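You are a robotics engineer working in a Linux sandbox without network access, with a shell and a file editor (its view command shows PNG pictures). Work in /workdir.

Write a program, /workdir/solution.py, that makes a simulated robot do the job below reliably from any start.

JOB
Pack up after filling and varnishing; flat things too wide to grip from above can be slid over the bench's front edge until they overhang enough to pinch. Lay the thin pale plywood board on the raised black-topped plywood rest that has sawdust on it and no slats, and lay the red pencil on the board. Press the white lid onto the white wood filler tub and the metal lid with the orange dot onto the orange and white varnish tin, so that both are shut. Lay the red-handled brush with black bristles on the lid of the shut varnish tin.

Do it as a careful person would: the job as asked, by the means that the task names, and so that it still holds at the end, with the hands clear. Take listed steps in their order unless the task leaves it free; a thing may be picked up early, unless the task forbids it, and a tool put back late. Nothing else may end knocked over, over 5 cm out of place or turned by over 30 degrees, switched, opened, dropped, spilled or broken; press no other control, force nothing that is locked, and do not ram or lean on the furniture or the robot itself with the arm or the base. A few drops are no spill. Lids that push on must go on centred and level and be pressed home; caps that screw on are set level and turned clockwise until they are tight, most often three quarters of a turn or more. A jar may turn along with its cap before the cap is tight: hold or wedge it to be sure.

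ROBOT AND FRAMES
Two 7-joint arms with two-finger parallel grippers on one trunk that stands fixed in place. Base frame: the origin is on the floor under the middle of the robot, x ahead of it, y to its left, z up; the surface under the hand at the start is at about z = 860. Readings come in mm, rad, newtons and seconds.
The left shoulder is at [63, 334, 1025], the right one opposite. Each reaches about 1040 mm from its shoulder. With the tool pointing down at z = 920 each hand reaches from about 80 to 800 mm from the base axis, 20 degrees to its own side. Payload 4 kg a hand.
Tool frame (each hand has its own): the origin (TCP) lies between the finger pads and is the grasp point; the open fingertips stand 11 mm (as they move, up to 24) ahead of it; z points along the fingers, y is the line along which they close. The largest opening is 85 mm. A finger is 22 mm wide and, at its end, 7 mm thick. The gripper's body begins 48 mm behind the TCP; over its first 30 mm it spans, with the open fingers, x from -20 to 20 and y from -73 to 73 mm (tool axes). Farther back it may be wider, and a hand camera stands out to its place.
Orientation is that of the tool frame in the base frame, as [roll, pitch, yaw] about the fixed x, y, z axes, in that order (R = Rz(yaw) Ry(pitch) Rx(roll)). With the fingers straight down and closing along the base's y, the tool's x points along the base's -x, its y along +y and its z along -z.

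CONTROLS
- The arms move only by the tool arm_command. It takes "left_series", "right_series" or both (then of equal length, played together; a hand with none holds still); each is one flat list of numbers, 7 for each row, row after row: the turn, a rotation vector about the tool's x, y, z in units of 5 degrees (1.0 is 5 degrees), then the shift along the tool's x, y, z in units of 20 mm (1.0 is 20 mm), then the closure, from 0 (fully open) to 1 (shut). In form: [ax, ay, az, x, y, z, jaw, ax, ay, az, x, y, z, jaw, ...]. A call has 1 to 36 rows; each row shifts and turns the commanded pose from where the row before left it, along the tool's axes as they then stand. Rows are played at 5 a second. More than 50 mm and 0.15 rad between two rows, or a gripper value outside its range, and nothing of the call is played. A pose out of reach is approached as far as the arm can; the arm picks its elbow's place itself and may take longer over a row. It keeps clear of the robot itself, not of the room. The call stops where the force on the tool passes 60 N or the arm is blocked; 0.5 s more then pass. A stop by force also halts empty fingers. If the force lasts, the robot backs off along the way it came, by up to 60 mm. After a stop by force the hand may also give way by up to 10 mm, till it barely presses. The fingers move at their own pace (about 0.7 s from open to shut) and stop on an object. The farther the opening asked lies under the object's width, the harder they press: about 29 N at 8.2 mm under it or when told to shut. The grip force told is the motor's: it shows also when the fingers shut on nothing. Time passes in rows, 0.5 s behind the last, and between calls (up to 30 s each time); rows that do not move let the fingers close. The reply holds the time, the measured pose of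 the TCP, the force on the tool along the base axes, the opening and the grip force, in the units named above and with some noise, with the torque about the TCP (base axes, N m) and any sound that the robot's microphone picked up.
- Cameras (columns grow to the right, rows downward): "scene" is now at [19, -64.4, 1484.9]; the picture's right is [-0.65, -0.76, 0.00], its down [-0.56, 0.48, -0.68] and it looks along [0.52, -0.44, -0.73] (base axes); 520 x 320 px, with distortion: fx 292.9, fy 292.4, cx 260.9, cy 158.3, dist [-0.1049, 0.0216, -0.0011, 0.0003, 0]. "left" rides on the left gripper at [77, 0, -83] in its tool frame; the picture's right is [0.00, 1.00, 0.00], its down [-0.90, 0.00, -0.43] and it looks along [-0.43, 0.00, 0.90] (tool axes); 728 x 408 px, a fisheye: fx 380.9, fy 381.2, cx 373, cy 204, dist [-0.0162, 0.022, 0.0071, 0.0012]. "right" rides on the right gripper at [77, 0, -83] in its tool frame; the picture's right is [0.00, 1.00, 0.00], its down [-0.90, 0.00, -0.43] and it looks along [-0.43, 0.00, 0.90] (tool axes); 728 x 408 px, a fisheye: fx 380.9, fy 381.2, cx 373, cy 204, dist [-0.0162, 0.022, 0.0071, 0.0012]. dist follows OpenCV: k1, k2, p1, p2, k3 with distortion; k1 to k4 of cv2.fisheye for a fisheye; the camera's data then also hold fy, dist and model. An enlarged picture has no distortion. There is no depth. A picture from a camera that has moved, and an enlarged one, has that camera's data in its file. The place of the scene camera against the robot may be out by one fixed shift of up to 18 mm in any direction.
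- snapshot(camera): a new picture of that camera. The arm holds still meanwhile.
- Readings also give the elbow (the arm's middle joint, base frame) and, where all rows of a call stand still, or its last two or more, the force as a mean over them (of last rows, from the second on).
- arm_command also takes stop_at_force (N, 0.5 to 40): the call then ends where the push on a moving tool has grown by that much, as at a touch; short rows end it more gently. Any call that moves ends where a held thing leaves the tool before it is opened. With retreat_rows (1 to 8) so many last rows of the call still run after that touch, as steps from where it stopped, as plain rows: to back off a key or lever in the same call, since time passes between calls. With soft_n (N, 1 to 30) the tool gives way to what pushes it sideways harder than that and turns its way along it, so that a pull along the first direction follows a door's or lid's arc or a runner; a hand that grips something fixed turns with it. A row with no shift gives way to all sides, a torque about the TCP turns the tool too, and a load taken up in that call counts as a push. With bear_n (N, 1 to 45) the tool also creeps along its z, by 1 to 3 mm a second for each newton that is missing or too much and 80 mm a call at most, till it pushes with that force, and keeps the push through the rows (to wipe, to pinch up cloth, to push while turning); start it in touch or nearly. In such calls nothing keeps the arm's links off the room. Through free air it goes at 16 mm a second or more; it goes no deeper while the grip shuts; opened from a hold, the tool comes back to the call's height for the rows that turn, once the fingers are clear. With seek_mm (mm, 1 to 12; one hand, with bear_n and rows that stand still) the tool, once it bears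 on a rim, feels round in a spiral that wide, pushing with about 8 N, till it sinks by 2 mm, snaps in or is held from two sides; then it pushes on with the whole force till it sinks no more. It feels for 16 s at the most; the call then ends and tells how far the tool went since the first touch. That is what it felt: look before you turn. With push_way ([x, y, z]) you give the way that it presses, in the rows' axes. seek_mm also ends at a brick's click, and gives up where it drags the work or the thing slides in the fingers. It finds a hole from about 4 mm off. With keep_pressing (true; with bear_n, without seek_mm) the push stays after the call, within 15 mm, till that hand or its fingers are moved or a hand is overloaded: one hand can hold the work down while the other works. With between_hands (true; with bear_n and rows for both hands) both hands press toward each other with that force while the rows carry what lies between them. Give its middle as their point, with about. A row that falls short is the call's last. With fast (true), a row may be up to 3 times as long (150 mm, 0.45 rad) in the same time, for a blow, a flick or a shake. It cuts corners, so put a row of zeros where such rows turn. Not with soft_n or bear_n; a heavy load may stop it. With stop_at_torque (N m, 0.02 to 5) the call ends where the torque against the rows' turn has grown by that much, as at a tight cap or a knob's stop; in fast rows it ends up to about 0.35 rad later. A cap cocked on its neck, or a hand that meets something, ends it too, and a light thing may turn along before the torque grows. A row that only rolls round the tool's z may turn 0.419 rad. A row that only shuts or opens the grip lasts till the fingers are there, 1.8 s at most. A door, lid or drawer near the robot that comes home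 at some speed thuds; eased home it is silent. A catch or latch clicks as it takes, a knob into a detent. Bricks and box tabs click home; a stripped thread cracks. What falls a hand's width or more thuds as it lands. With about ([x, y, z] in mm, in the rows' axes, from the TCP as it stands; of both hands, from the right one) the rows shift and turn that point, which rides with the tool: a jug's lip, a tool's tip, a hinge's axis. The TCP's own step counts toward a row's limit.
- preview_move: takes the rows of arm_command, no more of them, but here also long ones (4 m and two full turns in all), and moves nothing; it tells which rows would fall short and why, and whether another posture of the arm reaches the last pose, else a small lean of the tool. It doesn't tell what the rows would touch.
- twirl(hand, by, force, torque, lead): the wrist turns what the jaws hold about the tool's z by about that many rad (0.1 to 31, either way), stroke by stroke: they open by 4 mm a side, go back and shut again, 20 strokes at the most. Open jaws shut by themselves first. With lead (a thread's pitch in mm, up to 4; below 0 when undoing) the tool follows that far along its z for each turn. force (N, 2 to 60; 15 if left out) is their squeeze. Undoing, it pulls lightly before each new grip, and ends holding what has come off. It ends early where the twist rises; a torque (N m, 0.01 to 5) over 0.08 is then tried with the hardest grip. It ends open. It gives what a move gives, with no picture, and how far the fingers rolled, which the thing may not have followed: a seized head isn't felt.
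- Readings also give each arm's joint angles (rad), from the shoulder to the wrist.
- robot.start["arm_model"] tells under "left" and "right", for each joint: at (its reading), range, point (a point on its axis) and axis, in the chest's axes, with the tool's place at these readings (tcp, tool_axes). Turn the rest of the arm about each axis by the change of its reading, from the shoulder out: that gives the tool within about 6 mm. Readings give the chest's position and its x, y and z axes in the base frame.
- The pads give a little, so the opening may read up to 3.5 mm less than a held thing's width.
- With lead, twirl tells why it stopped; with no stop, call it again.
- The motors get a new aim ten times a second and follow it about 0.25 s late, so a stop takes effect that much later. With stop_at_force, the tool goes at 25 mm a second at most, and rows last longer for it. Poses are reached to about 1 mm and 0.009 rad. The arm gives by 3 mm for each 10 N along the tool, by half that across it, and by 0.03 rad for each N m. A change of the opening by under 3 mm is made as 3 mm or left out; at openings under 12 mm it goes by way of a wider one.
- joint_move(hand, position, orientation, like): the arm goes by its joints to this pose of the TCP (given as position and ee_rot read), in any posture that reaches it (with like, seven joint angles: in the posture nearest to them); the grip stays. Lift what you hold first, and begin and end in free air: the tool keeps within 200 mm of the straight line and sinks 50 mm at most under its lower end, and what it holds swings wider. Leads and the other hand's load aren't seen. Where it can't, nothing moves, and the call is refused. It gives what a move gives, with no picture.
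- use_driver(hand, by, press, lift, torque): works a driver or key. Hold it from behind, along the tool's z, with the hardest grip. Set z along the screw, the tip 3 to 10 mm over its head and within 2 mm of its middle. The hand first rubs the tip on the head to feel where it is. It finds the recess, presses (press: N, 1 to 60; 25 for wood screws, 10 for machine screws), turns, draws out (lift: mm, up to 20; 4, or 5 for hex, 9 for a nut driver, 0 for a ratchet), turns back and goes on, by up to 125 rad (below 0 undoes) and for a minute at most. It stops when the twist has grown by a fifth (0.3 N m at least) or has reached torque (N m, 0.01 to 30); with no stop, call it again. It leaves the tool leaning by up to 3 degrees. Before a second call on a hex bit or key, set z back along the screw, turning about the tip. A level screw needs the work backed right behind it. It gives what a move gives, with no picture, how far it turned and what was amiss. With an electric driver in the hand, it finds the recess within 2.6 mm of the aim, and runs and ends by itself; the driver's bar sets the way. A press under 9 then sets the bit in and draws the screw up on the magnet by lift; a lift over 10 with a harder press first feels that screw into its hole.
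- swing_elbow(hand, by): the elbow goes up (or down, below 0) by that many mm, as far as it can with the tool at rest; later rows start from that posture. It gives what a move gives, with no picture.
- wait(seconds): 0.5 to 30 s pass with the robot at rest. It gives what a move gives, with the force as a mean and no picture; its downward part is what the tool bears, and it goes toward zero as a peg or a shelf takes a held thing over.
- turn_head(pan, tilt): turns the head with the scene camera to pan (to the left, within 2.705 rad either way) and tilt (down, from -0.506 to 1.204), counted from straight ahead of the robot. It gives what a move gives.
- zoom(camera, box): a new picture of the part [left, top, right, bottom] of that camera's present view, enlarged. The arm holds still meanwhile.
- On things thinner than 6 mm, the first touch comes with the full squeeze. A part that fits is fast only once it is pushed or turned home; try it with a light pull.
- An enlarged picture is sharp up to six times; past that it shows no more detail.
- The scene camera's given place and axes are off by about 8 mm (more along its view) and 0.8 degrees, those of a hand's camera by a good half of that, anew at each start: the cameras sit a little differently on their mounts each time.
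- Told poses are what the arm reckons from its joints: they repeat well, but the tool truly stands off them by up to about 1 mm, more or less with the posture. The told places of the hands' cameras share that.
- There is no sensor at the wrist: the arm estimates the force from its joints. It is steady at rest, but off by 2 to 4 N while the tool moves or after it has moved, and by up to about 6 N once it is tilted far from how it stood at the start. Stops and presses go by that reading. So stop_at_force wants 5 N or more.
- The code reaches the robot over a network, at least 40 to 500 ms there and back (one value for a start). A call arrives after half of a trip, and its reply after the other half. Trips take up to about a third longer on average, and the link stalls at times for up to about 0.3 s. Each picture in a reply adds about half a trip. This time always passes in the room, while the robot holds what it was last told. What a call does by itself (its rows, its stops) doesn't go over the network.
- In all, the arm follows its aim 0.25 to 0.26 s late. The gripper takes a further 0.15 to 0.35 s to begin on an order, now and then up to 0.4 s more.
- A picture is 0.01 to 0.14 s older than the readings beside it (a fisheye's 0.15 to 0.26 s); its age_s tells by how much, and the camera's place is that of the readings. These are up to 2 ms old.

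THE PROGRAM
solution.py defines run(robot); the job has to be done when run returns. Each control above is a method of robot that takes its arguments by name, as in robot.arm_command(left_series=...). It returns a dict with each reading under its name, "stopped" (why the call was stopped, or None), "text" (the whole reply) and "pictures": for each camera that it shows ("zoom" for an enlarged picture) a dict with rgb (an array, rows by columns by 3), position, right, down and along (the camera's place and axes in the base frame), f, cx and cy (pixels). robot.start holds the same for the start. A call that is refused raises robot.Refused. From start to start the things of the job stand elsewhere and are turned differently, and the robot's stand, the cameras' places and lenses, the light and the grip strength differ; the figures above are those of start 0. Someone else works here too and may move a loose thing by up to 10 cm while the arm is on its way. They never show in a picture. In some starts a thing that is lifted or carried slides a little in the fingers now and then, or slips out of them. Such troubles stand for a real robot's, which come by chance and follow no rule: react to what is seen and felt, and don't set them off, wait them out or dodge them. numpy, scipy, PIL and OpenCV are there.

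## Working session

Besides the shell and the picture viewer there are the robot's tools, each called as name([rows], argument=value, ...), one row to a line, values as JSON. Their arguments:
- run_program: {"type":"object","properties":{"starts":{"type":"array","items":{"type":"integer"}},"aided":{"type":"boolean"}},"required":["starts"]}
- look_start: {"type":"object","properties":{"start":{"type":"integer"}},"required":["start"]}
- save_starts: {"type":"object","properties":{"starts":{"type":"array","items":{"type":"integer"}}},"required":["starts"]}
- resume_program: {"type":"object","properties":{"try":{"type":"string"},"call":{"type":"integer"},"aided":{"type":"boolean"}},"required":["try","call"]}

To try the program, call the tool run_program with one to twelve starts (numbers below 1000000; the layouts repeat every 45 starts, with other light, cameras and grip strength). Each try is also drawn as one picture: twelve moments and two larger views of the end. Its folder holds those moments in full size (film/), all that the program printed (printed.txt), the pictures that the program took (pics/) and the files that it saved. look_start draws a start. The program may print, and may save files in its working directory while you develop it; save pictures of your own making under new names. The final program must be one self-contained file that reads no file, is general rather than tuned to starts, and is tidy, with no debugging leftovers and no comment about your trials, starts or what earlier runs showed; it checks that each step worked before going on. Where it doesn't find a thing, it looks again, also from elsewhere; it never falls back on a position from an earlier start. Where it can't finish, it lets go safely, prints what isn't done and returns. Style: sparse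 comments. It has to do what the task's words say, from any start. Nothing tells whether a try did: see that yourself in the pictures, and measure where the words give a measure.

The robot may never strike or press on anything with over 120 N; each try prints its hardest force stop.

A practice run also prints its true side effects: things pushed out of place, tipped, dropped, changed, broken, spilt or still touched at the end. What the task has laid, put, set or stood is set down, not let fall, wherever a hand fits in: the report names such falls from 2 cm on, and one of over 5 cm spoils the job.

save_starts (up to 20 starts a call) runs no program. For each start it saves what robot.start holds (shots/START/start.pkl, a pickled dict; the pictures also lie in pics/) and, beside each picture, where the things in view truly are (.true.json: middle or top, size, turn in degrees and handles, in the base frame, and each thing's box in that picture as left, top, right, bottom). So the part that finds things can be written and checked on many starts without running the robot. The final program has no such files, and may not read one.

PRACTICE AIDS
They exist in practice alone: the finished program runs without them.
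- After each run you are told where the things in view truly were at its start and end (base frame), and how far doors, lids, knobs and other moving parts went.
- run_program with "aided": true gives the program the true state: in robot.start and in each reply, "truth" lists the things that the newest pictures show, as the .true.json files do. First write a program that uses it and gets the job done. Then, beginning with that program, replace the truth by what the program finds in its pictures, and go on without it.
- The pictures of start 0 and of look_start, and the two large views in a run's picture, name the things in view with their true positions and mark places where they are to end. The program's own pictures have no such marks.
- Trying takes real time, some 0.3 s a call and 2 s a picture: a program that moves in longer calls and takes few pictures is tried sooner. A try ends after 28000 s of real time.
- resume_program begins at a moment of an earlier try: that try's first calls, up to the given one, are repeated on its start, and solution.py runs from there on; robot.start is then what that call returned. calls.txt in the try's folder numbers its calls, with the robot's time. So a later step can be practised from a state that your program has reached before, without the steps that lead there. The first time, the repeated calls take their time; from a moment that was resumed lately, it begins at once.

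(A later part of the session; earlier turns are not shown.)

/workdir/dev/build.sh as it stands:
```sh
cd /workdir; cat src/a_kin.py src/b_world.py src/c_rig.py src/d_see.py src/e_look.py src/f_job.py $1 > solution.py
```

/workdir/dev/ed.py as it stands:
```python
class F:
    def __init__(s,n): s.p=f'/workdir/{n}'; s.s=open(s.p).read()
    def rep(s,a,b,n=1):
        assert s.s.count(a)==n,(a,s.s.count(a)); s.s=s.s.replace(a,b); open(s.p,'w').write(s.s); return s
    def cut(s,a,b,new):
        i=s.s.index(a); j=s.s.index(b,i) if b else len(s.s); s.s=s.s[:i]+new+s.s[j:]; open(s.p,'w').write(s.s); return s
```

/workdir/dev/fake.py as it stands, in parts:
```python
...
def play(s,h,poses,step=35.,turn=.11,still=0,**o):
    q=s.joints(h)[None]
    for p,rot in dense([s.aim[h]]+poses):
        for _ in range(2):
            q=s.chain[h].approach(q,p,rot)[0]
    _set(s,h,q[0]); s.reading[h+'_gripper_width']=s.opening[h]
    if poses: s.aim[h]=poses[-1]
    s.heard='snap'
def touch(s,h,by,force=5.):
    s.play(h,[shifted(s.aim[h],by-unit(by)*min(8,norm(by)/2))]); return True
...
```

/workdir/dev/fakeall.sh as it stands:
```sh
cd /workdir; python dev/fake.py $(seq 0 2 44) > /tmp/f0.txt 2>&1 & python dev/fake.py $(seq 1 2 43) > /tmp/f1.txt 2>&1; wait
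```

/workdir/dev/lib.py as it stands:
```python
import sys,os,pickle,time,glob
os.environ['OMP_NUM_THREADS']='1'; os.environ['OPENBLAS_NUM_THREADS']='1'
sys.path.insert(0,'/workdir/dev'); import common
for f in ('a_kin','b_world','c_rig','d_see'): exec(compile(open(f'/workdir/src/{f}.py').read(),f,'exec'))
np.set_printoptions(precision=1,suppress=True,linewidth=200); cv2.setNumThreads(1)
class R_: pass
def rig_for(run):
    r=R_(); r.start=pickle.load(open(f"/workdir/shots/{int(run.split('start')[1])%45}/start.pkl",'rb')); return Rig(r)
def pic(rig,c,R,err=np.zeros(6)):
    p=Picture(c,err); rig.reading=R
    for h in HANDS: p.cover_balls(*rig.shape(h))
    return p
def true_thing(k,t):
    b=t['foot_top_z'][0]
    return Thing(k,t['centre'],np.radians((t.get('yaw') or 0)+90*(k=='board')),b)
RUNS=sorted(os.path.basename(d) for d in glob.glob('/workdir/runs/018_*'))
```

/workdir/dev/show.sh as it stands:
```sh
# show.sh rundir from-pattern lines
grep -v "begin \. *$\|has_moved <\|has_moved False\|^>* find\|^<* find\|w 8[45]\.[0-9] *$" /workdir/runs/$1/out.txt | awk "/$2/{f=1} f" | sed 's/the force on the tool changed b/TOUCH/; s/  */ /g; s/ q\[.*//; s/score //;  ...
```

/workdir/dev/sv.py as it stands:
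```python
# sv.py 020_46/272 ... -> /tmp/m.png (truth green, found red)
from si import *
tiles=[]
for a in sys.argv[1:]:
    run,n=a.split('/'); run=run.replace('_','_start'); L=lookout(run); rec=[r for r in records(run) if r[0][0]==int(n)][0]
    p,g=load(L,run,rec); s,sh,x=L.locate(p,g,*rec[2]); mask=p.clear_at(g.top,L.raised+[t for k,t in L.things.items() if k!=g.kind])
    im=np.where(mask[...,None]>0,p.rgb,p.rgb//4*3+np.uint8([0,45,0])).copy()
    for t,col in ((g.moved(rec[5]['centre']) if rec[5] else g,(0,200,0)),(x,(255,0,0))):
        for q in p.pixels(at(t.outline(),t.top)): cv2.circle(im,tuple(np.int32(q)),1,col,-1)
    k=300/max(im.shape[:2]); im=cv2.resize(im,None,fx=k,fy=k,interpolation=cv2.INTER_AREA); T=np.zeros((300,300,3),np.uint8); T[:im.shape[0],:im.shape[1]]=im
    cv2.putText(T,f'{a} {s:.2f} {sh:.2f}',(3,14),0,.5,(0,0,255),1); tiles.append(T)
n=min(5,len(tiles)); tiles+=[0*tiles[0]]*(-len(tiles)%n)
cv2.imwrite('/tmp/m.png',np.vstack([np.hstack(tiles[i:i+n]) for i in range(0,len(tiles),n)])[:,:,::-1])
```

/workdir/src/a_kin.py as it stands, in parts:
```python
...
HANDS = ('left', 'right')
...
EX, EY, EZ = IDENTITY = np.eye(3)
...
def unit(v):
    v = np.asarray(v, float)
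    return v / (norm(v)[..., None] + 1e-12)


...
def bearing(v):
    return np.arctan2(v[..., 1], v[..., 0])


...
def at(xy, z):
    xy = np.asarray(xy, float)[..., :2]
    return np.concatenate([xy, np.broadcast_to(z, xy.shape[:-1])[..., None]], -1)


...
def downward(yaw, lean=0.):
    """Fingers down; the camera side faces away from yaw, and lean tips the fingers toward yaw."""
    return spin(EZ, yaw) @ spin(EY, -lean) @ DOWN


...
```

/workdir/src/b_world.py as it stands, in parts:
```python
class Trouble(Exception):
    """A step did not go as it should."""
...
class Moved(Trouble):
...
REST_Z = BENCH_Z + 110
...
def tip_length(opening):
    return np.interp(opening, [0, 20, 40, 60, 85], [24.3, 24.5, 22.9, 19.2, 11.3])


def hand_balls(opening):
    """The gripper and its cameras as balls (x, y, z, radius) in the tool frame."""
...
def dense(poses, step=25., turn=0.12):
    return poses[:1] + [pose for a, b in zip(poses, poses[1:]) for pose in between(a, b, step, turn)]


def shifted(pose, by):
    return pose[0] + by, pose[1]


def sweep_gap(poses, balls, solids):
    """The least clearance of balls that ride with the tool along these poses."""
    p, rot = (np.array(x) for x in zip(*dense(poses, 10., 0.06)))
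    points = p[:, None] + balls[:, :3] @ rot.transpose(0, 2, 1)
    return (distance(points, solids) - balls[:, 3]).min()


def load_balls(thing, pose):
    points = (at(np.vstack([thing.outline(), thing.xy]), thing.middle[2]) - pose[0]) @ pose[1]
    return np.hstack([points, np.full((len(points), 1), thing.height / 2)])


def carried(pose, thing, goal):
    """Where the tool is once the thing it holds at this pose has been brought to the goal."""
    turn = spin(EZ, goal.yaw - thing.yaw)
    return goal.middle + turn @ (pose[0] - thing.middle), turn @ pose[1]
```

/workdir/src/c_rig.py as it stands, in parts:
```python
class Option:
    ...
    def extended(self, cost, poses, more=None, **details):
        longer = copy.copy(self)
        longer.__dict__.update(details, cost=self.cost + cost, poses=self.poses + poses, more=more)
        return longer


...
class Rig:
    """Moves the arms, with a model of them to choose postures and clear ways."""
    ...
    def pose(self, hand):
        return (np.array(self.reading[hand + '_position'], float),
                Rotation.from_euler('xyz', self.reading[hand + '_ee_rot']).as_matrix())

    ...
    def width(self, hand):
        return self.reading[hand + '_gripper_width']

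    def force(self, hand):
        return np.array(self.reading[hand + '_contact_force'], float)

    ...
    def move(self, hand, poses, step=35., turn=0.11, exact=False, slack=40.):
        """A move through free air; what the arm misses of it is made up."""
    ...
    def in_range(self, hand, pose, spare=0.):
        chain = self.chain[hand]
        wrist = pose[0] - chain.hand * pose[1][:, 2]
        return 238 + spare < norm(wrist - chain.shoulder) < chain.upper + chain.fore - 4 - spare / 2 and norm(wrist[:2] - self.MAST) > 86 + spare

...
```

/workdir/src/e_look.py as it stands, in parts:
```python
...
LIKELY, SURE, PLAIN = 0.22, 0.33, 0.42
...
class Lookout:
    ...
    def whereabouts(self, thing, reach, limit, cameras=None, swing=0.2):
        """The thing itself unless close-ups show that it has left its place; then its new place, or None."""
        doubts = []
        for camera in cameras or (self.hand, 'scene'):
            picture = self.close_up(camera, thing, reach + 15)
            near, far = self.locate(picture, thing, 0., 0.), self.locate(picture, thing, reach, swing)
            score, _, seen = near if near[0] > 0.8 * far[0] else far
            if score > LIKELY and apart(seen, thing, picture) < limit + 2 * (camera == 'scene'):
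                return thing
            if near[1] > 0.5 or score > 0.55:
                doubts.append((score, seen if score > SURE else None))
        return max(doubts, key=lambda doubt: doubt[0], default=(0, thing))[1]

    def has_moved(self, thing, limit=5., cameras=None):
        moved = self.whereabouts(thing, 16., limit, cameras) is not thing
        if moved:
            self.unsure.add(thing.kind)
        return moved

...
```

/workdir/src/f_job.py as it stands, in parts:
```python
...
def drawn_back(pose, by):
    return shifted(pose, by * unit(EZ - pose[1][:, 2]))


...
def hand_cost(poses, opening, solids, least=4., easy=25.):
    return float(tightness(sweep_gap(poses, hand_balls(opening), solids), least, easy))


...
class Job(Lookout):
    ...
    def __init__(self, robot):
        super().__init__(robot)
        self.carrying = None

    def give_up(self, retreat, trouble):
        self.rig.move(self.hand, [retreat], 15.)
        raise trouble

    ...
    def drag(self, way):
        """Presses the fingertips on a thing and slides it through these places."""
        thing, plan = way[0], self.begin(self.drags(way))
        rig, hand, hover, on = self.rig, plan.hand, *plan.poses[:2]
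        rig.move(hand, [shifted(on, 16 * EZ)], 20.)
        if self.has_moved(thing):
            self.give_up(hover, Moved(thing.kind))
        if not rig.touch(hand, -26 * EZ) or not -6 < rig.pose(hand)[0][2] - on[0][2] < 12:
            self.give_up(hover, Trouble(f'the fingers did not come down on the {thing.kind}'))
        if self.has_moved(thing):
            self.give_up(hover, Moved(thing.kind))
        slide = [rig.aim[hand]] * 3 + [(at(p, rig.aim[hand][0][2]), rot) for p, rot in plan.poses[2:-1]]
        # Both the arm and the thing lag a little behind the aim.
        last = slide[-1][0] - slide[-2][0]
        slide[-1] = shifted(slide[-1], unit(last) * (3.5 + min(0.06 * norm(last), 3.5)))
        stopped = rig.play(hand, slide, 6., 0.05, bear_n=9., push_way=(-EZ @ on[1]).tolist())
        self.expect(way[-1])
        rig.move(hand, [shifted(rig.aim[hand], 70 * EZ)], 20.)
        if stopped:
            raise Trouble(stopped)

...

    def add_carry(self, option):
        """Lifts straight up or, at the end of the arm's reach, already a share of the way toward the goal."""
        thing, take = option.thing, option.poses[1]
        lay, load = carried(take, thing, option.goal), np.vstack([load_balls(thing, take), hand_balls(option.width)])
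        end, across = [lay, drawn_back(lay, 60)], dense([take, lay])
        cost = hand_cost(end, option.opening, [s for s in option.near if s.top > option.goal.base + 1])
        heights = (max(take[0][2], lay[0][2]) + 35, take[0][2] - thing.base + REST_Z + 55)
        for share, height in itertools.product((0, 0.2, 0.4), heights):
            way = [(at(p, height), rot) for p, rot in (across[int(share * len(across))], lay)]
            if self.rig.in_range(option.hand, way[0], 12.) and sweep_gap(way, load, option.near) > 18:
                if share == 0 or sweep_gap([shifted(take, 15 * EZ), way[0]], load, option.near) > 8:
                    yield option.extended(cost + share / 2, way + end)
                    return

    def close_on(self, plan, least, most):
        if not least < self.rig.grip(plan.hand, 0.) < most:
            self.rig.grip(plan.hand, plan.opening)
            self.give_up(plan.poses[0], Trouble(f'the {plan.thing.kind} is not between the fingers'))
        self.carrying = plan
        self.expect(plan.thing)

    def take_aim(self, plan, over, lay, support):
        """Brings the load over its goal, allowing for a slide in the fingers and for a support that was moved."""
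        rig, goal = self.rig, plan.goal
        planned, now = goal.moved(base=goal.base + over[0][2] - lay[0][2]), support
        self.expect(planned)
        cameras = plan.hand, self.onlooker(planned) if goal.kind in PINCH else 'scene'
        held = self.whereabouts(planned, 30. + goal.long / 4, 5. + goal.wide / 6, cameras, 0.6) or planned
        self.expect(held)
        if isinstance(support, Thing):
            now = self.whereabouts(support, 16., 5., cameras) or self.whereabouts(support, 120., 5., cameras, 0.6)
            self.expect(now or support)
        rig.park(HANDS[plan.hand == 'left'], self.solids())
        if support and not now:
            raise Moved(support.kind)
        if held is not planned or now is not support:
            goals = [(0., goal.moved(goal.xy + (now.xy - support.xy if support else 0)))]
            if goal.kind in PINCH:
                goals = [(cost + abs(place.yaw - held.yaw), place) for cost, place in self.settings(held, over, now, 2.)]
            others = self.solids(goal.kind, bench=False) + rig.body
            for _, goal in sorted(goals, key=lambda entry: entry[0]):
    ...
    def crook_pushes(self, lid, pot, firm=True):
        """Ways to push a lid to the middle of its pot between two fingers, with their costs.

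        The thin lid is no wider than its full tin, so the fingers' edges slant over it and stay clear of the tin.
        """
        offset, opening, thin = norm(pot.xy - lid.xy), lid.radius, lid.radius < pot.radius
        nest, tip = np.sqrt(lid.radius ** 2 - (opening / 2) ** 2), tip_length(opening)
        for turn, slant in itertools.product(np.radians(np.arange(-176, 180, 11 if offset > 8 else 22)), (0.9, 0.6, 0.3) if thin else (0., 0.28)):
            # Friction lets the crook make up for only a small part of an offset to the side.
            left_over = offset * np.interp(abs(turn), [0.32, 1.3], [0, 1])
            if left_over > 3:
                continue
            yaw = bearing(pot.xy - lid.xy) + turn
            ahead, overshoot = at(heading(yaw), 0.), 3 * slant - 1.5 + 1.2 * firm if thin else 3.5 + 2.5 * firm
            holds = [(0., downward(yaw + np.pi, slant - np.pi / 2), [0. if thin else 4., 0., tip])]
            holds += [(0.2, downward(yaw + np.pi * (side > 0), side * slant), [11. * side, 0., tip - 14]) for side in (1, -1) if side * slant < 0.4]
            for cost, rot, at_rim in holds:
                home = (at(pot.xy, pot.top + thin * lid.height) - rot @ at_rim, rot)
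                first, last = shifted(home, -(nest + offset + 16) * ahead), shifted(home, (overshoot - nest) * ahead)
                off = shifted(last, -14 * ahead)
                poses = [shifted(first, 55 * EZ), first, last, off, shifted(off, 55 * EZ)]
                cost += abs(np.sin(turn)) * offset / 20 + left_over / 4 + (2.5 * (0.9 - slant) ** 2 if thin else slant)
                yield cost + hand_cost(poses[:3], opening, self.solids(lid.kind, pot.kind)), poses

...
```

```bash
cd /workdir; for d in runs/02[13]_*; do echo -n "${d#runs/} "; awk '/pick_and_lay <(brush|pencil)/{f=1} /^> /{f=0} f&&/ a [lr] /{for(i=1;i<=NF;i++) if($i=="w") w=$(i+1)} f&&/TRUE (brush|pencil)/&&$5>1000{printf "%s w%s t%s; ", substr($2,1,1),w,$7}' $d/out.txt; echo; done; c(){ sed 's/the force on the tool changed b/TOUCH/; s/  */ /g; s/ q\[.*//; s/score //; s/share //' | cut -c1-120; }; grep -B9 "^ *640 " runs/023_start117/out.txt | c; grep -B7 "^!! drag Moved the board" runs/023*/out.txt | grep "SEE\|TRUE" | c | sed 's/runs.023_start//; s/.out.txt//' | head -22
```

```text
021_start45 p w6.8 t13; p w6.8 t13; b w41.3 t1; 
021_start48 p w6.7 t16; p w6.7 t15; p w6.7 t16; 
021_start50 p w6.8 t11; p w6.8 t11; p w6.8 t11; 
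021_start56 p w6.7 t16; p w6.7 t16; p w6.7 t16; b w24.8 t0; 
021_start67 p w6.8 t11; 
021_start82 p w6.4 t22; p w6.4 t22; p w6.4 t22; 
023_start108 p w7.7 t2; p w7.7 t2; p w7.7 t2; p w7.7 t2; b w40.8 t1; 
023_start111 p w6.8 t16; p w6.8 t16; b w40.9 t0; 
023_start112 p w7.5 t1; p w7.5 t1; p w7.5 t0; p w7.5 t0; b w41.1 t1; b w41.1 t1; b w41.1 t1; b w41.1 t1; 
023_start113 p w7.6 t1; p w7.6 t1; p w7.6 t1; p w7.6 t1; b w40.8 t1; b w40.8 t1; b w40.8 t0; 
023_start115 p w6.8 t9; p w6.8 t9; b w40.8 t1; b w40.8 t1; b w40.8 t1; b w40.8 t1; 
023_start116 p w7.2 t4; p w7.2 t4; b w40.8 t1; b w40.8 t1; 
023_start117 p w6.9 t14; p w6.9 t14; p w6.9 t14; p w6.9 t14; b w40.7 t26; b w40.7 t26; b w40.7 t26; b w24.4 t2; b w24.4 t2; b w24.4 t2; 
023_start124 p w6.5 t21; p w6.5 t21; b w24.8 t1; b w24.8 t1; b w24.8 t1; 
023_start126 p w7.6 t1; p w7.6 t2; p w7.6 t2; b w40.8 t0; b w40.8 t0; 
023_start127 p w6.7 t9; p w6.7 t9; p w6.7 t9; 
023_start93 p w6.8 t9; p w6.8 t8; p w6.8 t9; 
023_start95 p w7.1 t2; p w7.1 t2; b w40.8 t0; b w40.8 t0; b w40.8 t0; 
 634 1012s a r [ 565.7 -373.3 897.9] F [ 0.9 -2.4 -1.8] w 41.2 
 TRUE brush 566 -346 879 -90 0
 635 1016s a r [ 753.1 -234.8 1038.4] F [-0.9 -1.7 -3.3] w 40.7 
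 TRUE brush 735 -219 1033 -41 26
>>> take_aim (right cost 0.29 z[-0. -0.3 -1. ]
 SEE 636 right r48 <brush 708.0 -175.1 -55 z1016> 0.36 0.50 off 39.7 err [-27. 43.9 -11. ] near 0.08 0.68
 TRUE brush 734 -219 1033 -41 26
 SEE 637 scene r48 <brush 752.8 -230.6 -72 z1016> 0.14 0.37 off 30.1 err [ 18.8 -11.6 -11. ] near 0.02 0.47
 SEE 638 right r16 <metal lid 735.8 -217.0 45 z977> 0.34 0.35 off 3.0 err [ 2.8 1. -0.2]
 640 1019s a r [ 783.3 -258.5 1038.8] F [-1.1 -1.9 0.1] w 40.7 
```

```bash
cd /workdir && c(){ sed 's/the force on the tool changed b/TOUCH/; s/  */ /g; s/ q\[.*//; s/score //; s/share //;s/runs.023_start//; s/.out.txt//' | cut -c1-125; }; grep -B4 "has_moved True" runs/023*/out.txt | grep "SEE" | c | awk '{k=$1 $6; if(n[k]++<3) print}' | head -24; grep -B3 "^!! .*Slipped" runs/023_start117/out.txt | c | head; cd dev; python si.py 023 | grep "take_aim\|press\|absent\|find_un" | cut -c1-250
```

```text
108- SEE 182 right r16 <pencil 652.8 -131.1 -80 z860> 0.44 0.54 off 17.8 err [ 8.8 -76.1 0. ] near 0.30 0.92
108- SEE 183 scene r16 <pencil 649.3 -117.3 -82 z860> 0.72 0.46 off 10.2 err [ 5.3 -62.3 0. ] near 0.46 0.71
116- SEE 111 right r16 <board 592.3 60.4 1 z860> 0.43 0.60 off 5.9 err [-11.7 -1.6 0.5]
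116- SEE 112 scene r16 <board 610.6 65.3 -1 z860> 0.05 0.19 off 12.3 err [6.6 3.3 0.5]
116- SEE 133 right r16 <board 590.4 59.3 1 z860> 0.29 0.60 off 5.7 err [-13.6 -2.7 0.5]
117- SEE 108 right r16 <board 549.0 60.6 1 z860> 0.52 0.56 off 7.4 err [-5. -1.4 0.5]
117- SEE 109 scene r16 <board 556.8 64.4 7 z860> 0.13 0.31 off 5.7 err [2.8 2.4 0.5]
117- SEE 128 right r16 <board 549.3 60.2 0 z860> 0.55 0.58 off 6.3 err [-4.7 -1.8 0.5]
126- SEE 97 scene r16 <tin 715.9 -309.9 0 z860> 0.83 1.00 off 2.0 err [-0.1 1.1 0.5]
126- SEE 98 scene r16 <board 617.4 111.0 1 z860> 0.46 0.93 off 15.6 err [13.4 -1. 0.5] near 0.36 0.94
127- SEE 215 left r16 <pencil 600.9 -149.1 -92 z860> 0.08 0.50 off 20.8 err [-15.1 -58.1 0. ] near 0.00 1.00
127- SEE 216 scene r16 <pencil 604.4 -151.3 -105 z860> 0.13 0.67 off 24.7 err [-11.6 -60.3 0. ] near 0.00 0.83
find_unde tin hand           n2/2 share 0.43 0.44 score 0.71 0.72 err 2.0 2.2  
find_unde tin head           n2/2 share 0.35 0.35 score 0.07 0.11 err 27.6 46.5 023_115/441 023_115/441
m/press_l metal lid^ hand    n11/12 share 0.32 0.38 score 0.36 0.54 err 2.3 8.3 023_113/385 023_117/603
m/press_l white lid^ hand    n9/12 share 0.33 0.35 score 0.26 0.32 err 4.5 11.0 023_124/276 023_111/340
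m/press_l white lid^ head 4 hidden
take_aim16 board^ hand       n12/12 share 0.40 0.44 score 0.39 0.80 err 3.8 9.0 023_113/201 023_112/240
take_aim16 board^ head       n5/6 share 0.65 0.78 score 0.70 0.82 err 2.4 3.1  
take_aim16 metal lid^ hand   n6/11 share 0.32 0.37 score 0.34 0.50 err 3.7 6.1 023_117/638 023_126/418
take_aim16 metal lid^ head   n4/5 share 0.63 0.66 score 0.58 0.66 err 2.2 2.7  
take_aim16 tin hand          n12/12 share 0.75 0.93 score 0.63 0.68 err 1.6 3.7  
take_aim16 tub hand          n12/12 share 0.94 1.00 score 0.41 0.60 err 1.3 2.6 023_111/315 
take_aim30 metal lid^ hand   n6/18 share 0.90 0.92 score 0.67 0.75 err 0.9 1.9  
take_aim30 metal lid^ head   n6/6 share 0.72 0.83 score 0.68 0.74 err 2.1 3.0  
take_aim30 white lid^ hand   n4/16 share 0.85 0.86 score 0.77 0.83 err 1.2 1.8  
take_aim30 white lid^ head   n8/8 share 0.68 0.72 score 0.68 0.76 err 3.0 4.3  
take_aim48 brush^ hand       n10/11 share 0.47 0.64 score 0.23 0.67 err 3.2 39.4 023_116/437 023_117/636
take_aim48 brush^ head       n2/2 share 0.47 0.62 score 0.14 0.33 err 6.7 12.7 023_117/637 023_117/637
take_aim50 pencil hand       n1/1 share 0.42 0.42 score 0.68 0.68 err 2.1 2.1  
take_aim50 pencil^ hand      n11/12 share 0.33 0.46 score 0.42 0.67 err 1.6 2.8 023_116/233 
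take_aim64 board^ hand       n1/13 share 0.95 0.95 score 0.78 0.78 err 0.7 0.7  
take_aim64 board^ head       n11/11 share 0.87 0.90 score 0.22 0.72 err 4.8 5.8 023_113/147 023_108/134
absent: [('023_108/182', 'pencil', 0.44, 0.9), ('023_108/183', 'pencil', 0.72, 0.7), ('023_108/189', 'pencil', 0.61, 1.0), ('023_113/76', 'white lid^', 0.11, 1.0), ('023_115/85', 'board', 0.58, 0.9), ('023_115/102', 'board', 0.51, 0.9), ('023_117/82'
```

```bash
cd /workdir/dev && python sv.py 023_116/111 023_117/108 023_126/98 023_116/437 023_117/636 023_117/603 023_111/340 023_113/147 023_126/418 023_116/233; grep -A3 "SEE 437" ../runs/023_start116/out.txt | cut -c1-130; grep -A1 "drag Moved the board" ../runs/023_start117/out.txt | wc -l; sh show.sh 023_start117 "SEE 108" 2; grep -B6 "^! lay_brush Slipped" ../runs/023*/out.txt | sed 's/  */ /g' | cut -c10-140
```

```text
    SEE 437 right r48 <brush 792.2 -314.5 159 z1016> score 0.27 share 0.84 off 4.3 err [-5.8  2.5  7. ]
    SEE 438 right r16 <metal lid 794.8 -315.7 15 z977> score 0.26 share 0.27 off 2.0 err [-0.2  1.3 -0.2]
    439 688s a r [ 778.7 -308.5 1039.2] F [0.4 0.  0.9] w 40.8     
        TRUE brush 798 -317 1016 160 1
17
 SEE 108 right r16 <board 549.0 60.6 1 z860> 0.52 0.56 off 7.4 err [-5. -1.4 0.5]
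 SEE 109 scene r16 <board 556.8 64.4 7 z860> 0.13 0.31 off 5.7 err [2.8 2.4 0.5]
23_start124/out.txt- TRUE brush 737 -517 867 159 0
23_start124/out.txt- 386 742s a r [ 792.4 -539.2 901. ] F [-1.2 0.6 -0.3] w 24.8 
23_start124/out.txt- TRUE brush 737 -516 881 159 0
23_start124/out.txt- 387 744s a r [ 791.7 -538.3 984.8] F [-0.9 0. 0.8] w 0.0 the held thing left the tool; t 
23_start124/out.txt- TRUE brush 742 -522 867 158 0
23_start124/out.txt-!! pick_and_lay Slipped it slipped out of the fingers
23_start124/out.txt:! lay_brush Slipped it slipped out of the fingers
```

View /tmp/m.png

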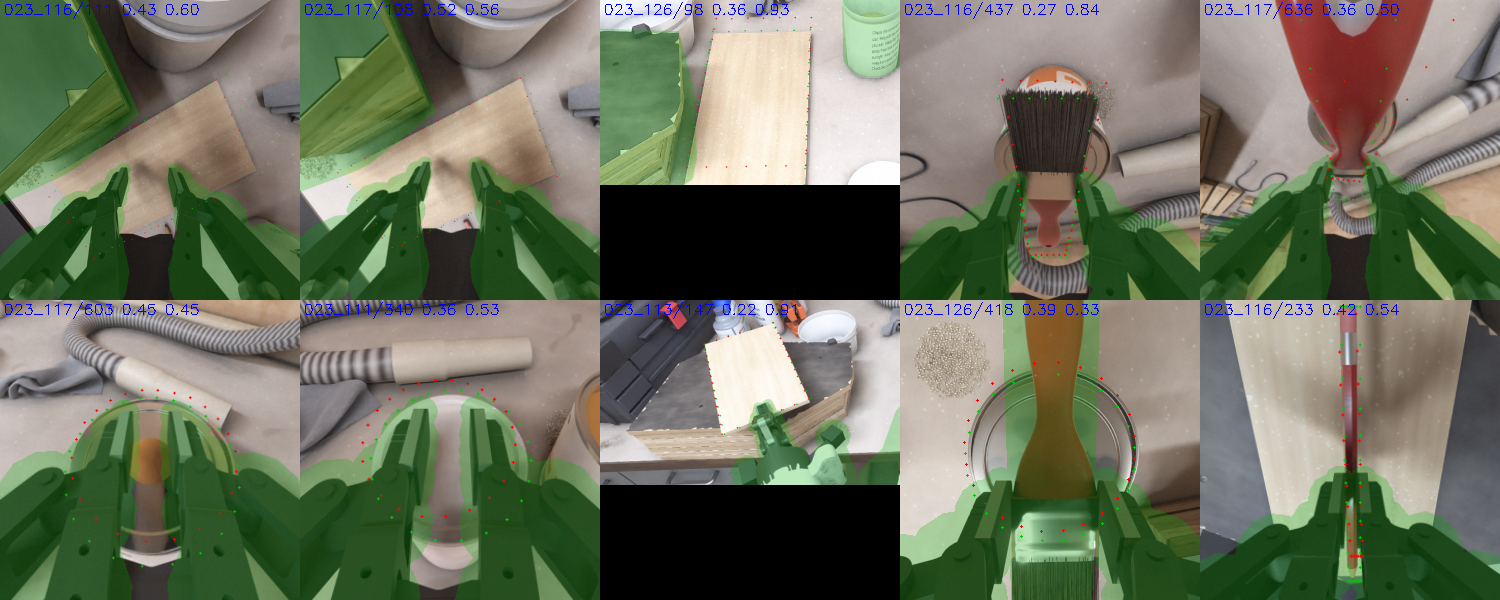

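```bash
cd /workdir && cat > dev/e8.py <<'E'
from ed import F
e=F('src/e_look.py')
e.rep("doubts.append((score, seen if score > SURE else None))","doubts.append((score, seen if score > PLAIN else None))")
j=F('src/f_job.py')
j.rep("""        if self.has_moved(thing):
            self.give_up(hover, Moved(thing.kind))
        if not rig.touch(hand, -26""","""        if self.has_moved(thing, 5. + thing.wide / 10):
            self.give_up(hover, Moved(thing.kind))
        if not rig.touch(hand, -26""")
j.rep("""        if self.has_moved(thing):
            self.give_up(hover, Moved(thing.kind))
        slide =""","""        if self.has_moved(thing, 5. + thing.wide / 10):
            self.give_up(hover, Moved(thing.kind))
        slide =""")
j.cut("    def add_carry","    def close_on",'''    def add_carry(self, option):
        """Lifts straight up or, at the end of the arm's reach, already a share of the way toward the goal.

        A high way is best, since a slim thing may swing down between the fingers.
        """
        thing, take = option.thing, option.poses[1]
        lay, load = carried(take, thing, option.goal), np.vstack([load_balls(thing, take), hand_balls(option.width)])
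        end, across, above_rests = [lay, drawn_back(lay, 60)], dense([take, lay]), take[0][2] - thing.base + REST_Z
        room = hand_cost(end, option.opening, [s for s in option.near if s.top > option.goal.base + 1])
        for cost, height in ((0., above_rests + 100), (0.4, above_rests + 65), (0.8, max(take[0][2], lay[0][2]) + 35)):
            for share in (0, 0.2, 0.4):
                way = [(at(p, height), rot) for p, rot in (across[int(share * len(across))], lay)]
                if self.rig.in_range(option.hand, way[0], 12.) and sweep_gap(way, load, option.near) > 18:
                    if share == 0 or sweep_gap([shifted(take, 15 * EZ), way[0]], load, option.near) > 8:
                        yield option.extended(room + cost + share / 2, way + end)
                        break

''')
j.rep('''        held = self.whereabouts(planned, 30. + goal.long / 4, 5. + goal.wide / 6, cameras, 0.6) or planned
''','''        held = self.whereabouts(planned, 30. + goal.long / 4, 5. + goal.wide / 6, cameras, 0.6)
        if not held and goal.kind == 'brush' and self.regrips < 2:
            self.regrips += 1
            raise Trouble('the brush has swung in the fingers')
        held = held or planned
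''')
j.rep("        self.carrying = None\n\n    def give_up","        self.carrying, self.regrips = None, 0\n\n    def give_up")
E
(cd dev; python e8.py); cat > dev/z_res.py <<'E'

def run(robot):
    np.set_printoptions(precision=1, suppress=True, linewidth=200)
    rig=Rig.__new__(Rig); rig.robot=robot; rig.reading=robot.start; rig.aim={h:rig.pose(h) for h in HANDS}; rig.heard=''
    h='right'; rig.opening={h:52.5}; p,R=rig.aim[h]; ahead=at(unit(R[:2,2]),0.); c=np.array([790.1,-248.3,996.3])
    def show(tag):
        t={t['name']:t for t in rig.reading.get('truth',[])}
        a,b=t.get('wood varnish tin'),t.get('lid'); q=rig.pose(h)[0]
        print(tag,f'{(c-q)@ahead:.1f} z{q[2]:.1f}',np.round(rig.force(h)),rig.width(h),a and (a['centre'][:2],a['tilt']),b and (b['centre'],b['tilt']))
        return not a or a['tilt']>0
    for d in (80,70,65,62,60,58.5,57,56,55,54,53,52):
        rig.play(h,[(c-d*ahead,R)],2.5)
        if show(d): return
E
sh dev/build.sh dev/z_res.py; sed -n 401,403p runs/023_start127/calls.txt
```

```text
401 637.7 s arm_command
402 637.8 s zoom
403 641.9 s arm_command
```

resume_program(try="023_start127", call=401, aided=true)

```text
start 127: the program ran to its end; ended at 650 s after 12 calls; force stops 0; side effects: shelf small paint tin/cap is still touched; picture: runs/025_start127/film.png
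truly, at the start (base frame, mm): plywood shim middle [604.0, 62.0, 864.0], turned -90.0 degrees; left plywood rest top [510.0, 330.0, 970.0], turned -90.0 degrees; wood filler tub middle [774.0, -109.0, 917.0], turned 161.0 degrees; wood varnish tin middle [790.0, -248.0, 918.0], turned -156.0 degrees; glue brush middle [540.0, -349.0, 867.0], turned -3.0 degrees; lid middle [460.0, -270.0, 862.0], turned -90.0 degrees; pencil middle [384.0, -53.0, 864.0], turned 90.0 degrees; filler tub lid middle [460.0, -100.0, 865.0], turned -90.0 degrees; spare clamp pad middle [625.0, 187.0, 974.0], turned -65.0 degrees; sanded pine slat middle [463.0, -652.0, 1000.0], turned -90.0 degrees
truly, at the end (base frame, mm): plywood shim middle [508.0, 320.0, 974.0], turned -58.0 degrees; left plywood rest top [510.0, 330.0, 970.0], turned -90.0 degrees; wood filler tub middle [775.0, -110.0, 917.0], turned 161.0 degrees; wood varnish tin middle [790.0, -248.0, 918.0], turned -156.0 degrees; glue brush middle [540.0, -349.0, 867.0], turned -3.0 degrees; lid middle [791.0, -249.0, 979.0], turned -90.0 degrees; pencil middle [504.0, 318.0, 983.0], turned 33.0 degrees; filler tub lid middle [775.0, -110.0, 972.0], turned -91.0 degrees; vacuum nozzle middle [930.0, -155.0, 887.0], turned -90.0 degrees; grey shop rag middle [848.0, 34.0, 874.0], its own corners [[774.0, 95.0, 880.0], [827.0, 35.0, 861.0], [885.0, -52.0, 861.0], [924.0, 68.0, 872.0]], 40% lying open; vacuum hose middle [1040.0, -145.0, 917.0]; steel lacing needle middle [729.0, -618.0, 863.0], turned 90.0 degrees; spare clamp pad middle [625.0, 187.0, 974.0], turned -65.0 degrees; sanded pine slat middle [600.0, -655.0, 980.0], turned -90.0 degrees
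truly, parts that move: toolbox latch turns from 0 (shut) to 100 (open) degrees: 0 at the start, 0 to 0 on the way, 0 at the end; toolbox handle turns from 0 (shut) to 90 (open) degrees: -0 at the start, -0 to -0 on the way, -0 at the end; bar clamp jaw slides from -16 (shut) to 227 (open) mm: -0.6 at the start, -0.6 to -0.6 on the way, -0.6 at the end; bar clamp jaw slides from -10 (shut) to 230 (open) mm: -0.6 at the start, -0.6 to -0.6 on the way, -0.6 at the end; white spray bottle trigger turns from 0 (shut) to 22 (open) degrees: -0 at the start, -0 to -0 on the way, -0 at the end; blue spray bottle trigger turns from 0 (shut) to 22 (open) degrees: -0 at the start, -0 to -0 on the way, -0 at the end; toolbox lid turns from 0 (shut) to 105 (open) degrees: -0 at the start, -0 to -0 on the way, -0 at the end
80 80.0 z996.9 [-0.  2.  1.] 52.8 ([790.0, -248.0], 0) ([766.0, -241.0, 979.0], 0)
70 70.1 z997.0 [0. 0. 2.] 53.1 ([790.0, -248.0], 0) ([775.0, -244.0, 983.0], 7)
65 65.2 z997.4 [-0.  1.  2.] 53.1 ([790.0, -248.0], 0) ([779.0, -246.0, 979.0], 1)
62 62.1 z997.1 [-1.  2.  3.] 53.1 ([790.0, -248.0], 0) ([782.0, -246.0, 979.0], 1)
60 60.5 z997.2 [-1.  1.  4.] 53.1 ([790.0, -248.0], 0) ([784.0, -247.0, 979.0], 0)
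58.5 58.6 z997.4 [-2.  2.  4.] 53.1 ([790.0, -248.0], 0) ([786.0, -248.0, 979.0], 0)
57 57.9 z997.2 [-1.  2.  3.] 53.1 ([790.0, -248.0], 0) ([787.0, -248.0, 979.0], 0)
56 56.3 z997.3 [-1.  0.  5.] 53.1 ([790.0, -248.0], 0) ([788.0, -248.0, 979.0], 0)
55 55.8 z997.2 [-1. -0.  4.] 53.1 ([790.0, -248.0], 0) ([789.0, -248.0, 979.0], 0)
54 55.0 z997.2 [-1.  0.  5.] 53.1 ([790.0, -248.0], 0) ([789.0, -249.0, 979.0], 0)
53 53.6 z997.4 [-2.  1.  5.] 53.1 ([790.0, -248.0], 0) ([791.0, -249.0, 979.0], 0)
52 52.8 z997.3 [-2.  1.  4.] 53.1 ([790.0, -248.0], 0) ([791.0, -249.0, 979.0], 0)
```

```bash
cd /workdir && python - <<'E'
import sys; sys.path.insert(0,'dev')
from ed import F
F('dev/z_res.py').cut("    for d in (80",None,'''    R=downward(bearing(ahead)+np.pi,0.48-np.pi/2); c=np.array([790.,-248.,980.5])-R@[0,0,tip_length(52.5)]-45.47*ahead
    rig.move(h,[(c-46*ahead,R)],10.,.06,exact=True); show('first')
    for d in (22,16,10,5,2,0,-1):
        rig.play(h,[(c-d*ahead,R)],2.)
        if show(d): return
    rig.play(h,[(c-14*ahead,R)],3.); show('off')
''')
E
sh dev/build.sh dev/z_res.py
```

```text
(no output)
```

resume_program(try="023_start127", call=401, aided=true)

```text
start 127: the program ran to its end; ended at 651 s after 9 calls; force stops 0; side effects: none; picture: runs/026_start127/film.png
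truly, at the start (base frame, mm): plywood shim middle [604.0, 62.0, 864.0], turned -90.0 degrees; left plywood rest top [510.0, 330.0, 970.0], turned -90.0 degrees; wood filler tub middle [774.0, -109.0, 917.0], turned 161.0 degrees; wood varnish tin middle [790.0, -248.0, 918.0], turned -156.0 degrees; glue brush middle [540.0, -349.0, 867.0], turned -3.0 degrees; lid middle [460.0, -270.0, 862.0], turned -90.0 degrees; pencil middle [384.0, -53.0, 864.0], turned 90.0 degrees; filler tub lid middle [460.0, -100.0, 865.0], turned -90.0 degrees; spare clamp pad middle [625.0, 187.0, 974.0], turned -65.0 degrees; sanded pine slat middle [463.0, -652.0, 1000.0], turned -90.0 degrees
truly, at the end (base frame, mm): plywood shim middle [508.0, 320.0, 974.0], turned -58.0 degrees; left plywood rest top [510.0, 330.0, 970.0], turned -90.0 degrees; wood filler tub middle [775.0, -110.0, 917.0], turned 161.0 degrees; wood varnish tin middle [790.0, -248.0, 918.0], turned -156.0 degrees; glue brush middle [540.0, -349.0, 867.0], turned -3.0 degrees; lid middle [788.0, -248.0, 979.0], turned -88.0 degrees; pencil middle [504.0, 318.0, 983.0], turned 33.0 degrees; filler tub lid middle [775.0, -110.0, 972.0], turned -91.0 degrees; vacuum nozzle middle [930.0, -155.0, 887.0], turned -90.0 degrees; grey shop rag middle [848.0, 34.0, 874.0], its own corners [[774.0, 95.0, 880.0], [827.0, 35.0, 861.0], [885.0, -52.0, 861.0], [924.0, 68.0, 872.0]], 40% lying open; vacuum hose middle [1040.0, -145.0, 917.0]; steel lacing needle middle [729.0, -618.0, 863.0], turned 90.0 degrees; spare clamp pad middle [625.0, 187.0, 974.0], turned -65.0 degrees; sanded pine slat middle [600.0, -655.0, 980.0], turned -90.0 degrees
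first 46.3 z990.1 [0. 2. 0.] 52.8 ([790.0, -248.0], 0) ([762.0, -240.0, 979.0], 0)
22 22.3 z991.1 [0. 0. 1.] 52.8 ([790.0, -248.0], 0) ([766.0, -242.0, 979.0], 0)
16 16.0 z990.7 [-1.  2.  1.] 52.8 ([790.0, -248.0], 0) ([772.0, -243.0, 979.0], 0)
10 10.3 z990.8 [-0.  1.  2.] 52.8 ([790.0, -248.0], 0) ([777.0, -245.0, 979.0], 0)
5 5.3 z990.7 [0. 1. 0.] 52.8 ([790.0, -248.0], 0) ([782.0, -246.0, 979.0], 0)
2 2.1 z991.3 [0. 2. 0.] 52.8 ([790.0, -248.0], 0) ([785.0, -247.0, 979.0], 0)
0 -0.2 z991.1 [-0.  1. -1.] 52.8 ([790.0, -248.0], 0) ([787.0, -248.0, 979.0], 0)
-1 -1.0 z990.8 [-1.  2.  1.] 52.8 ([790.0, -248.0], 0) ([788.0, -248.0, 979.0], 0)
off 14.4 z991.1 [1. 2. 0.] 52.8 ([790.0, -248.0], 0) ([788.0, -248.0, 979.0], 0)
```

```bash
cd /workdir && python - <<'E'
import sys; sys.path.insert(0,'dev')
from ed import F
j=F('src/f_job.py')
j.rep("(0.9, 0.6, 0.3) if thin","(0.48, 0.25) if thin").rep("3 * slant - 1.5 + 1.2 * firm","3 * slant - 1 + 1.2 * firm").rep("(2.5 * (0.9 - slant) ** 2 if thin else slant)","(1 - 2 * slant if thin else slant)")
E
sh dev/build.sh dev/z_log.py; python dev/fake.py 3 37 | cut -c1-200; (setsid nohup sh dev/fakeall.sh >/dev/null 2>&1 &)
```

```text
3 31s h89 reac:r1.5/-20e-2 pick:l0.2/17w8 reac:r0.9/-30e1 cent:r0.2/90 reac:r1.0/-50e1 cent:r0.2/62 pick:r0.3/17w39
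37 22s h89 pick:r0.7/0w8 reac:r0.8/-10e1 pick:l0.4/17w8 reac:l0.5/0e1 cent:l0.1/90 reac:l0.6/-20e1 cent:l0.2/62 pick:r1.3/32w18
```

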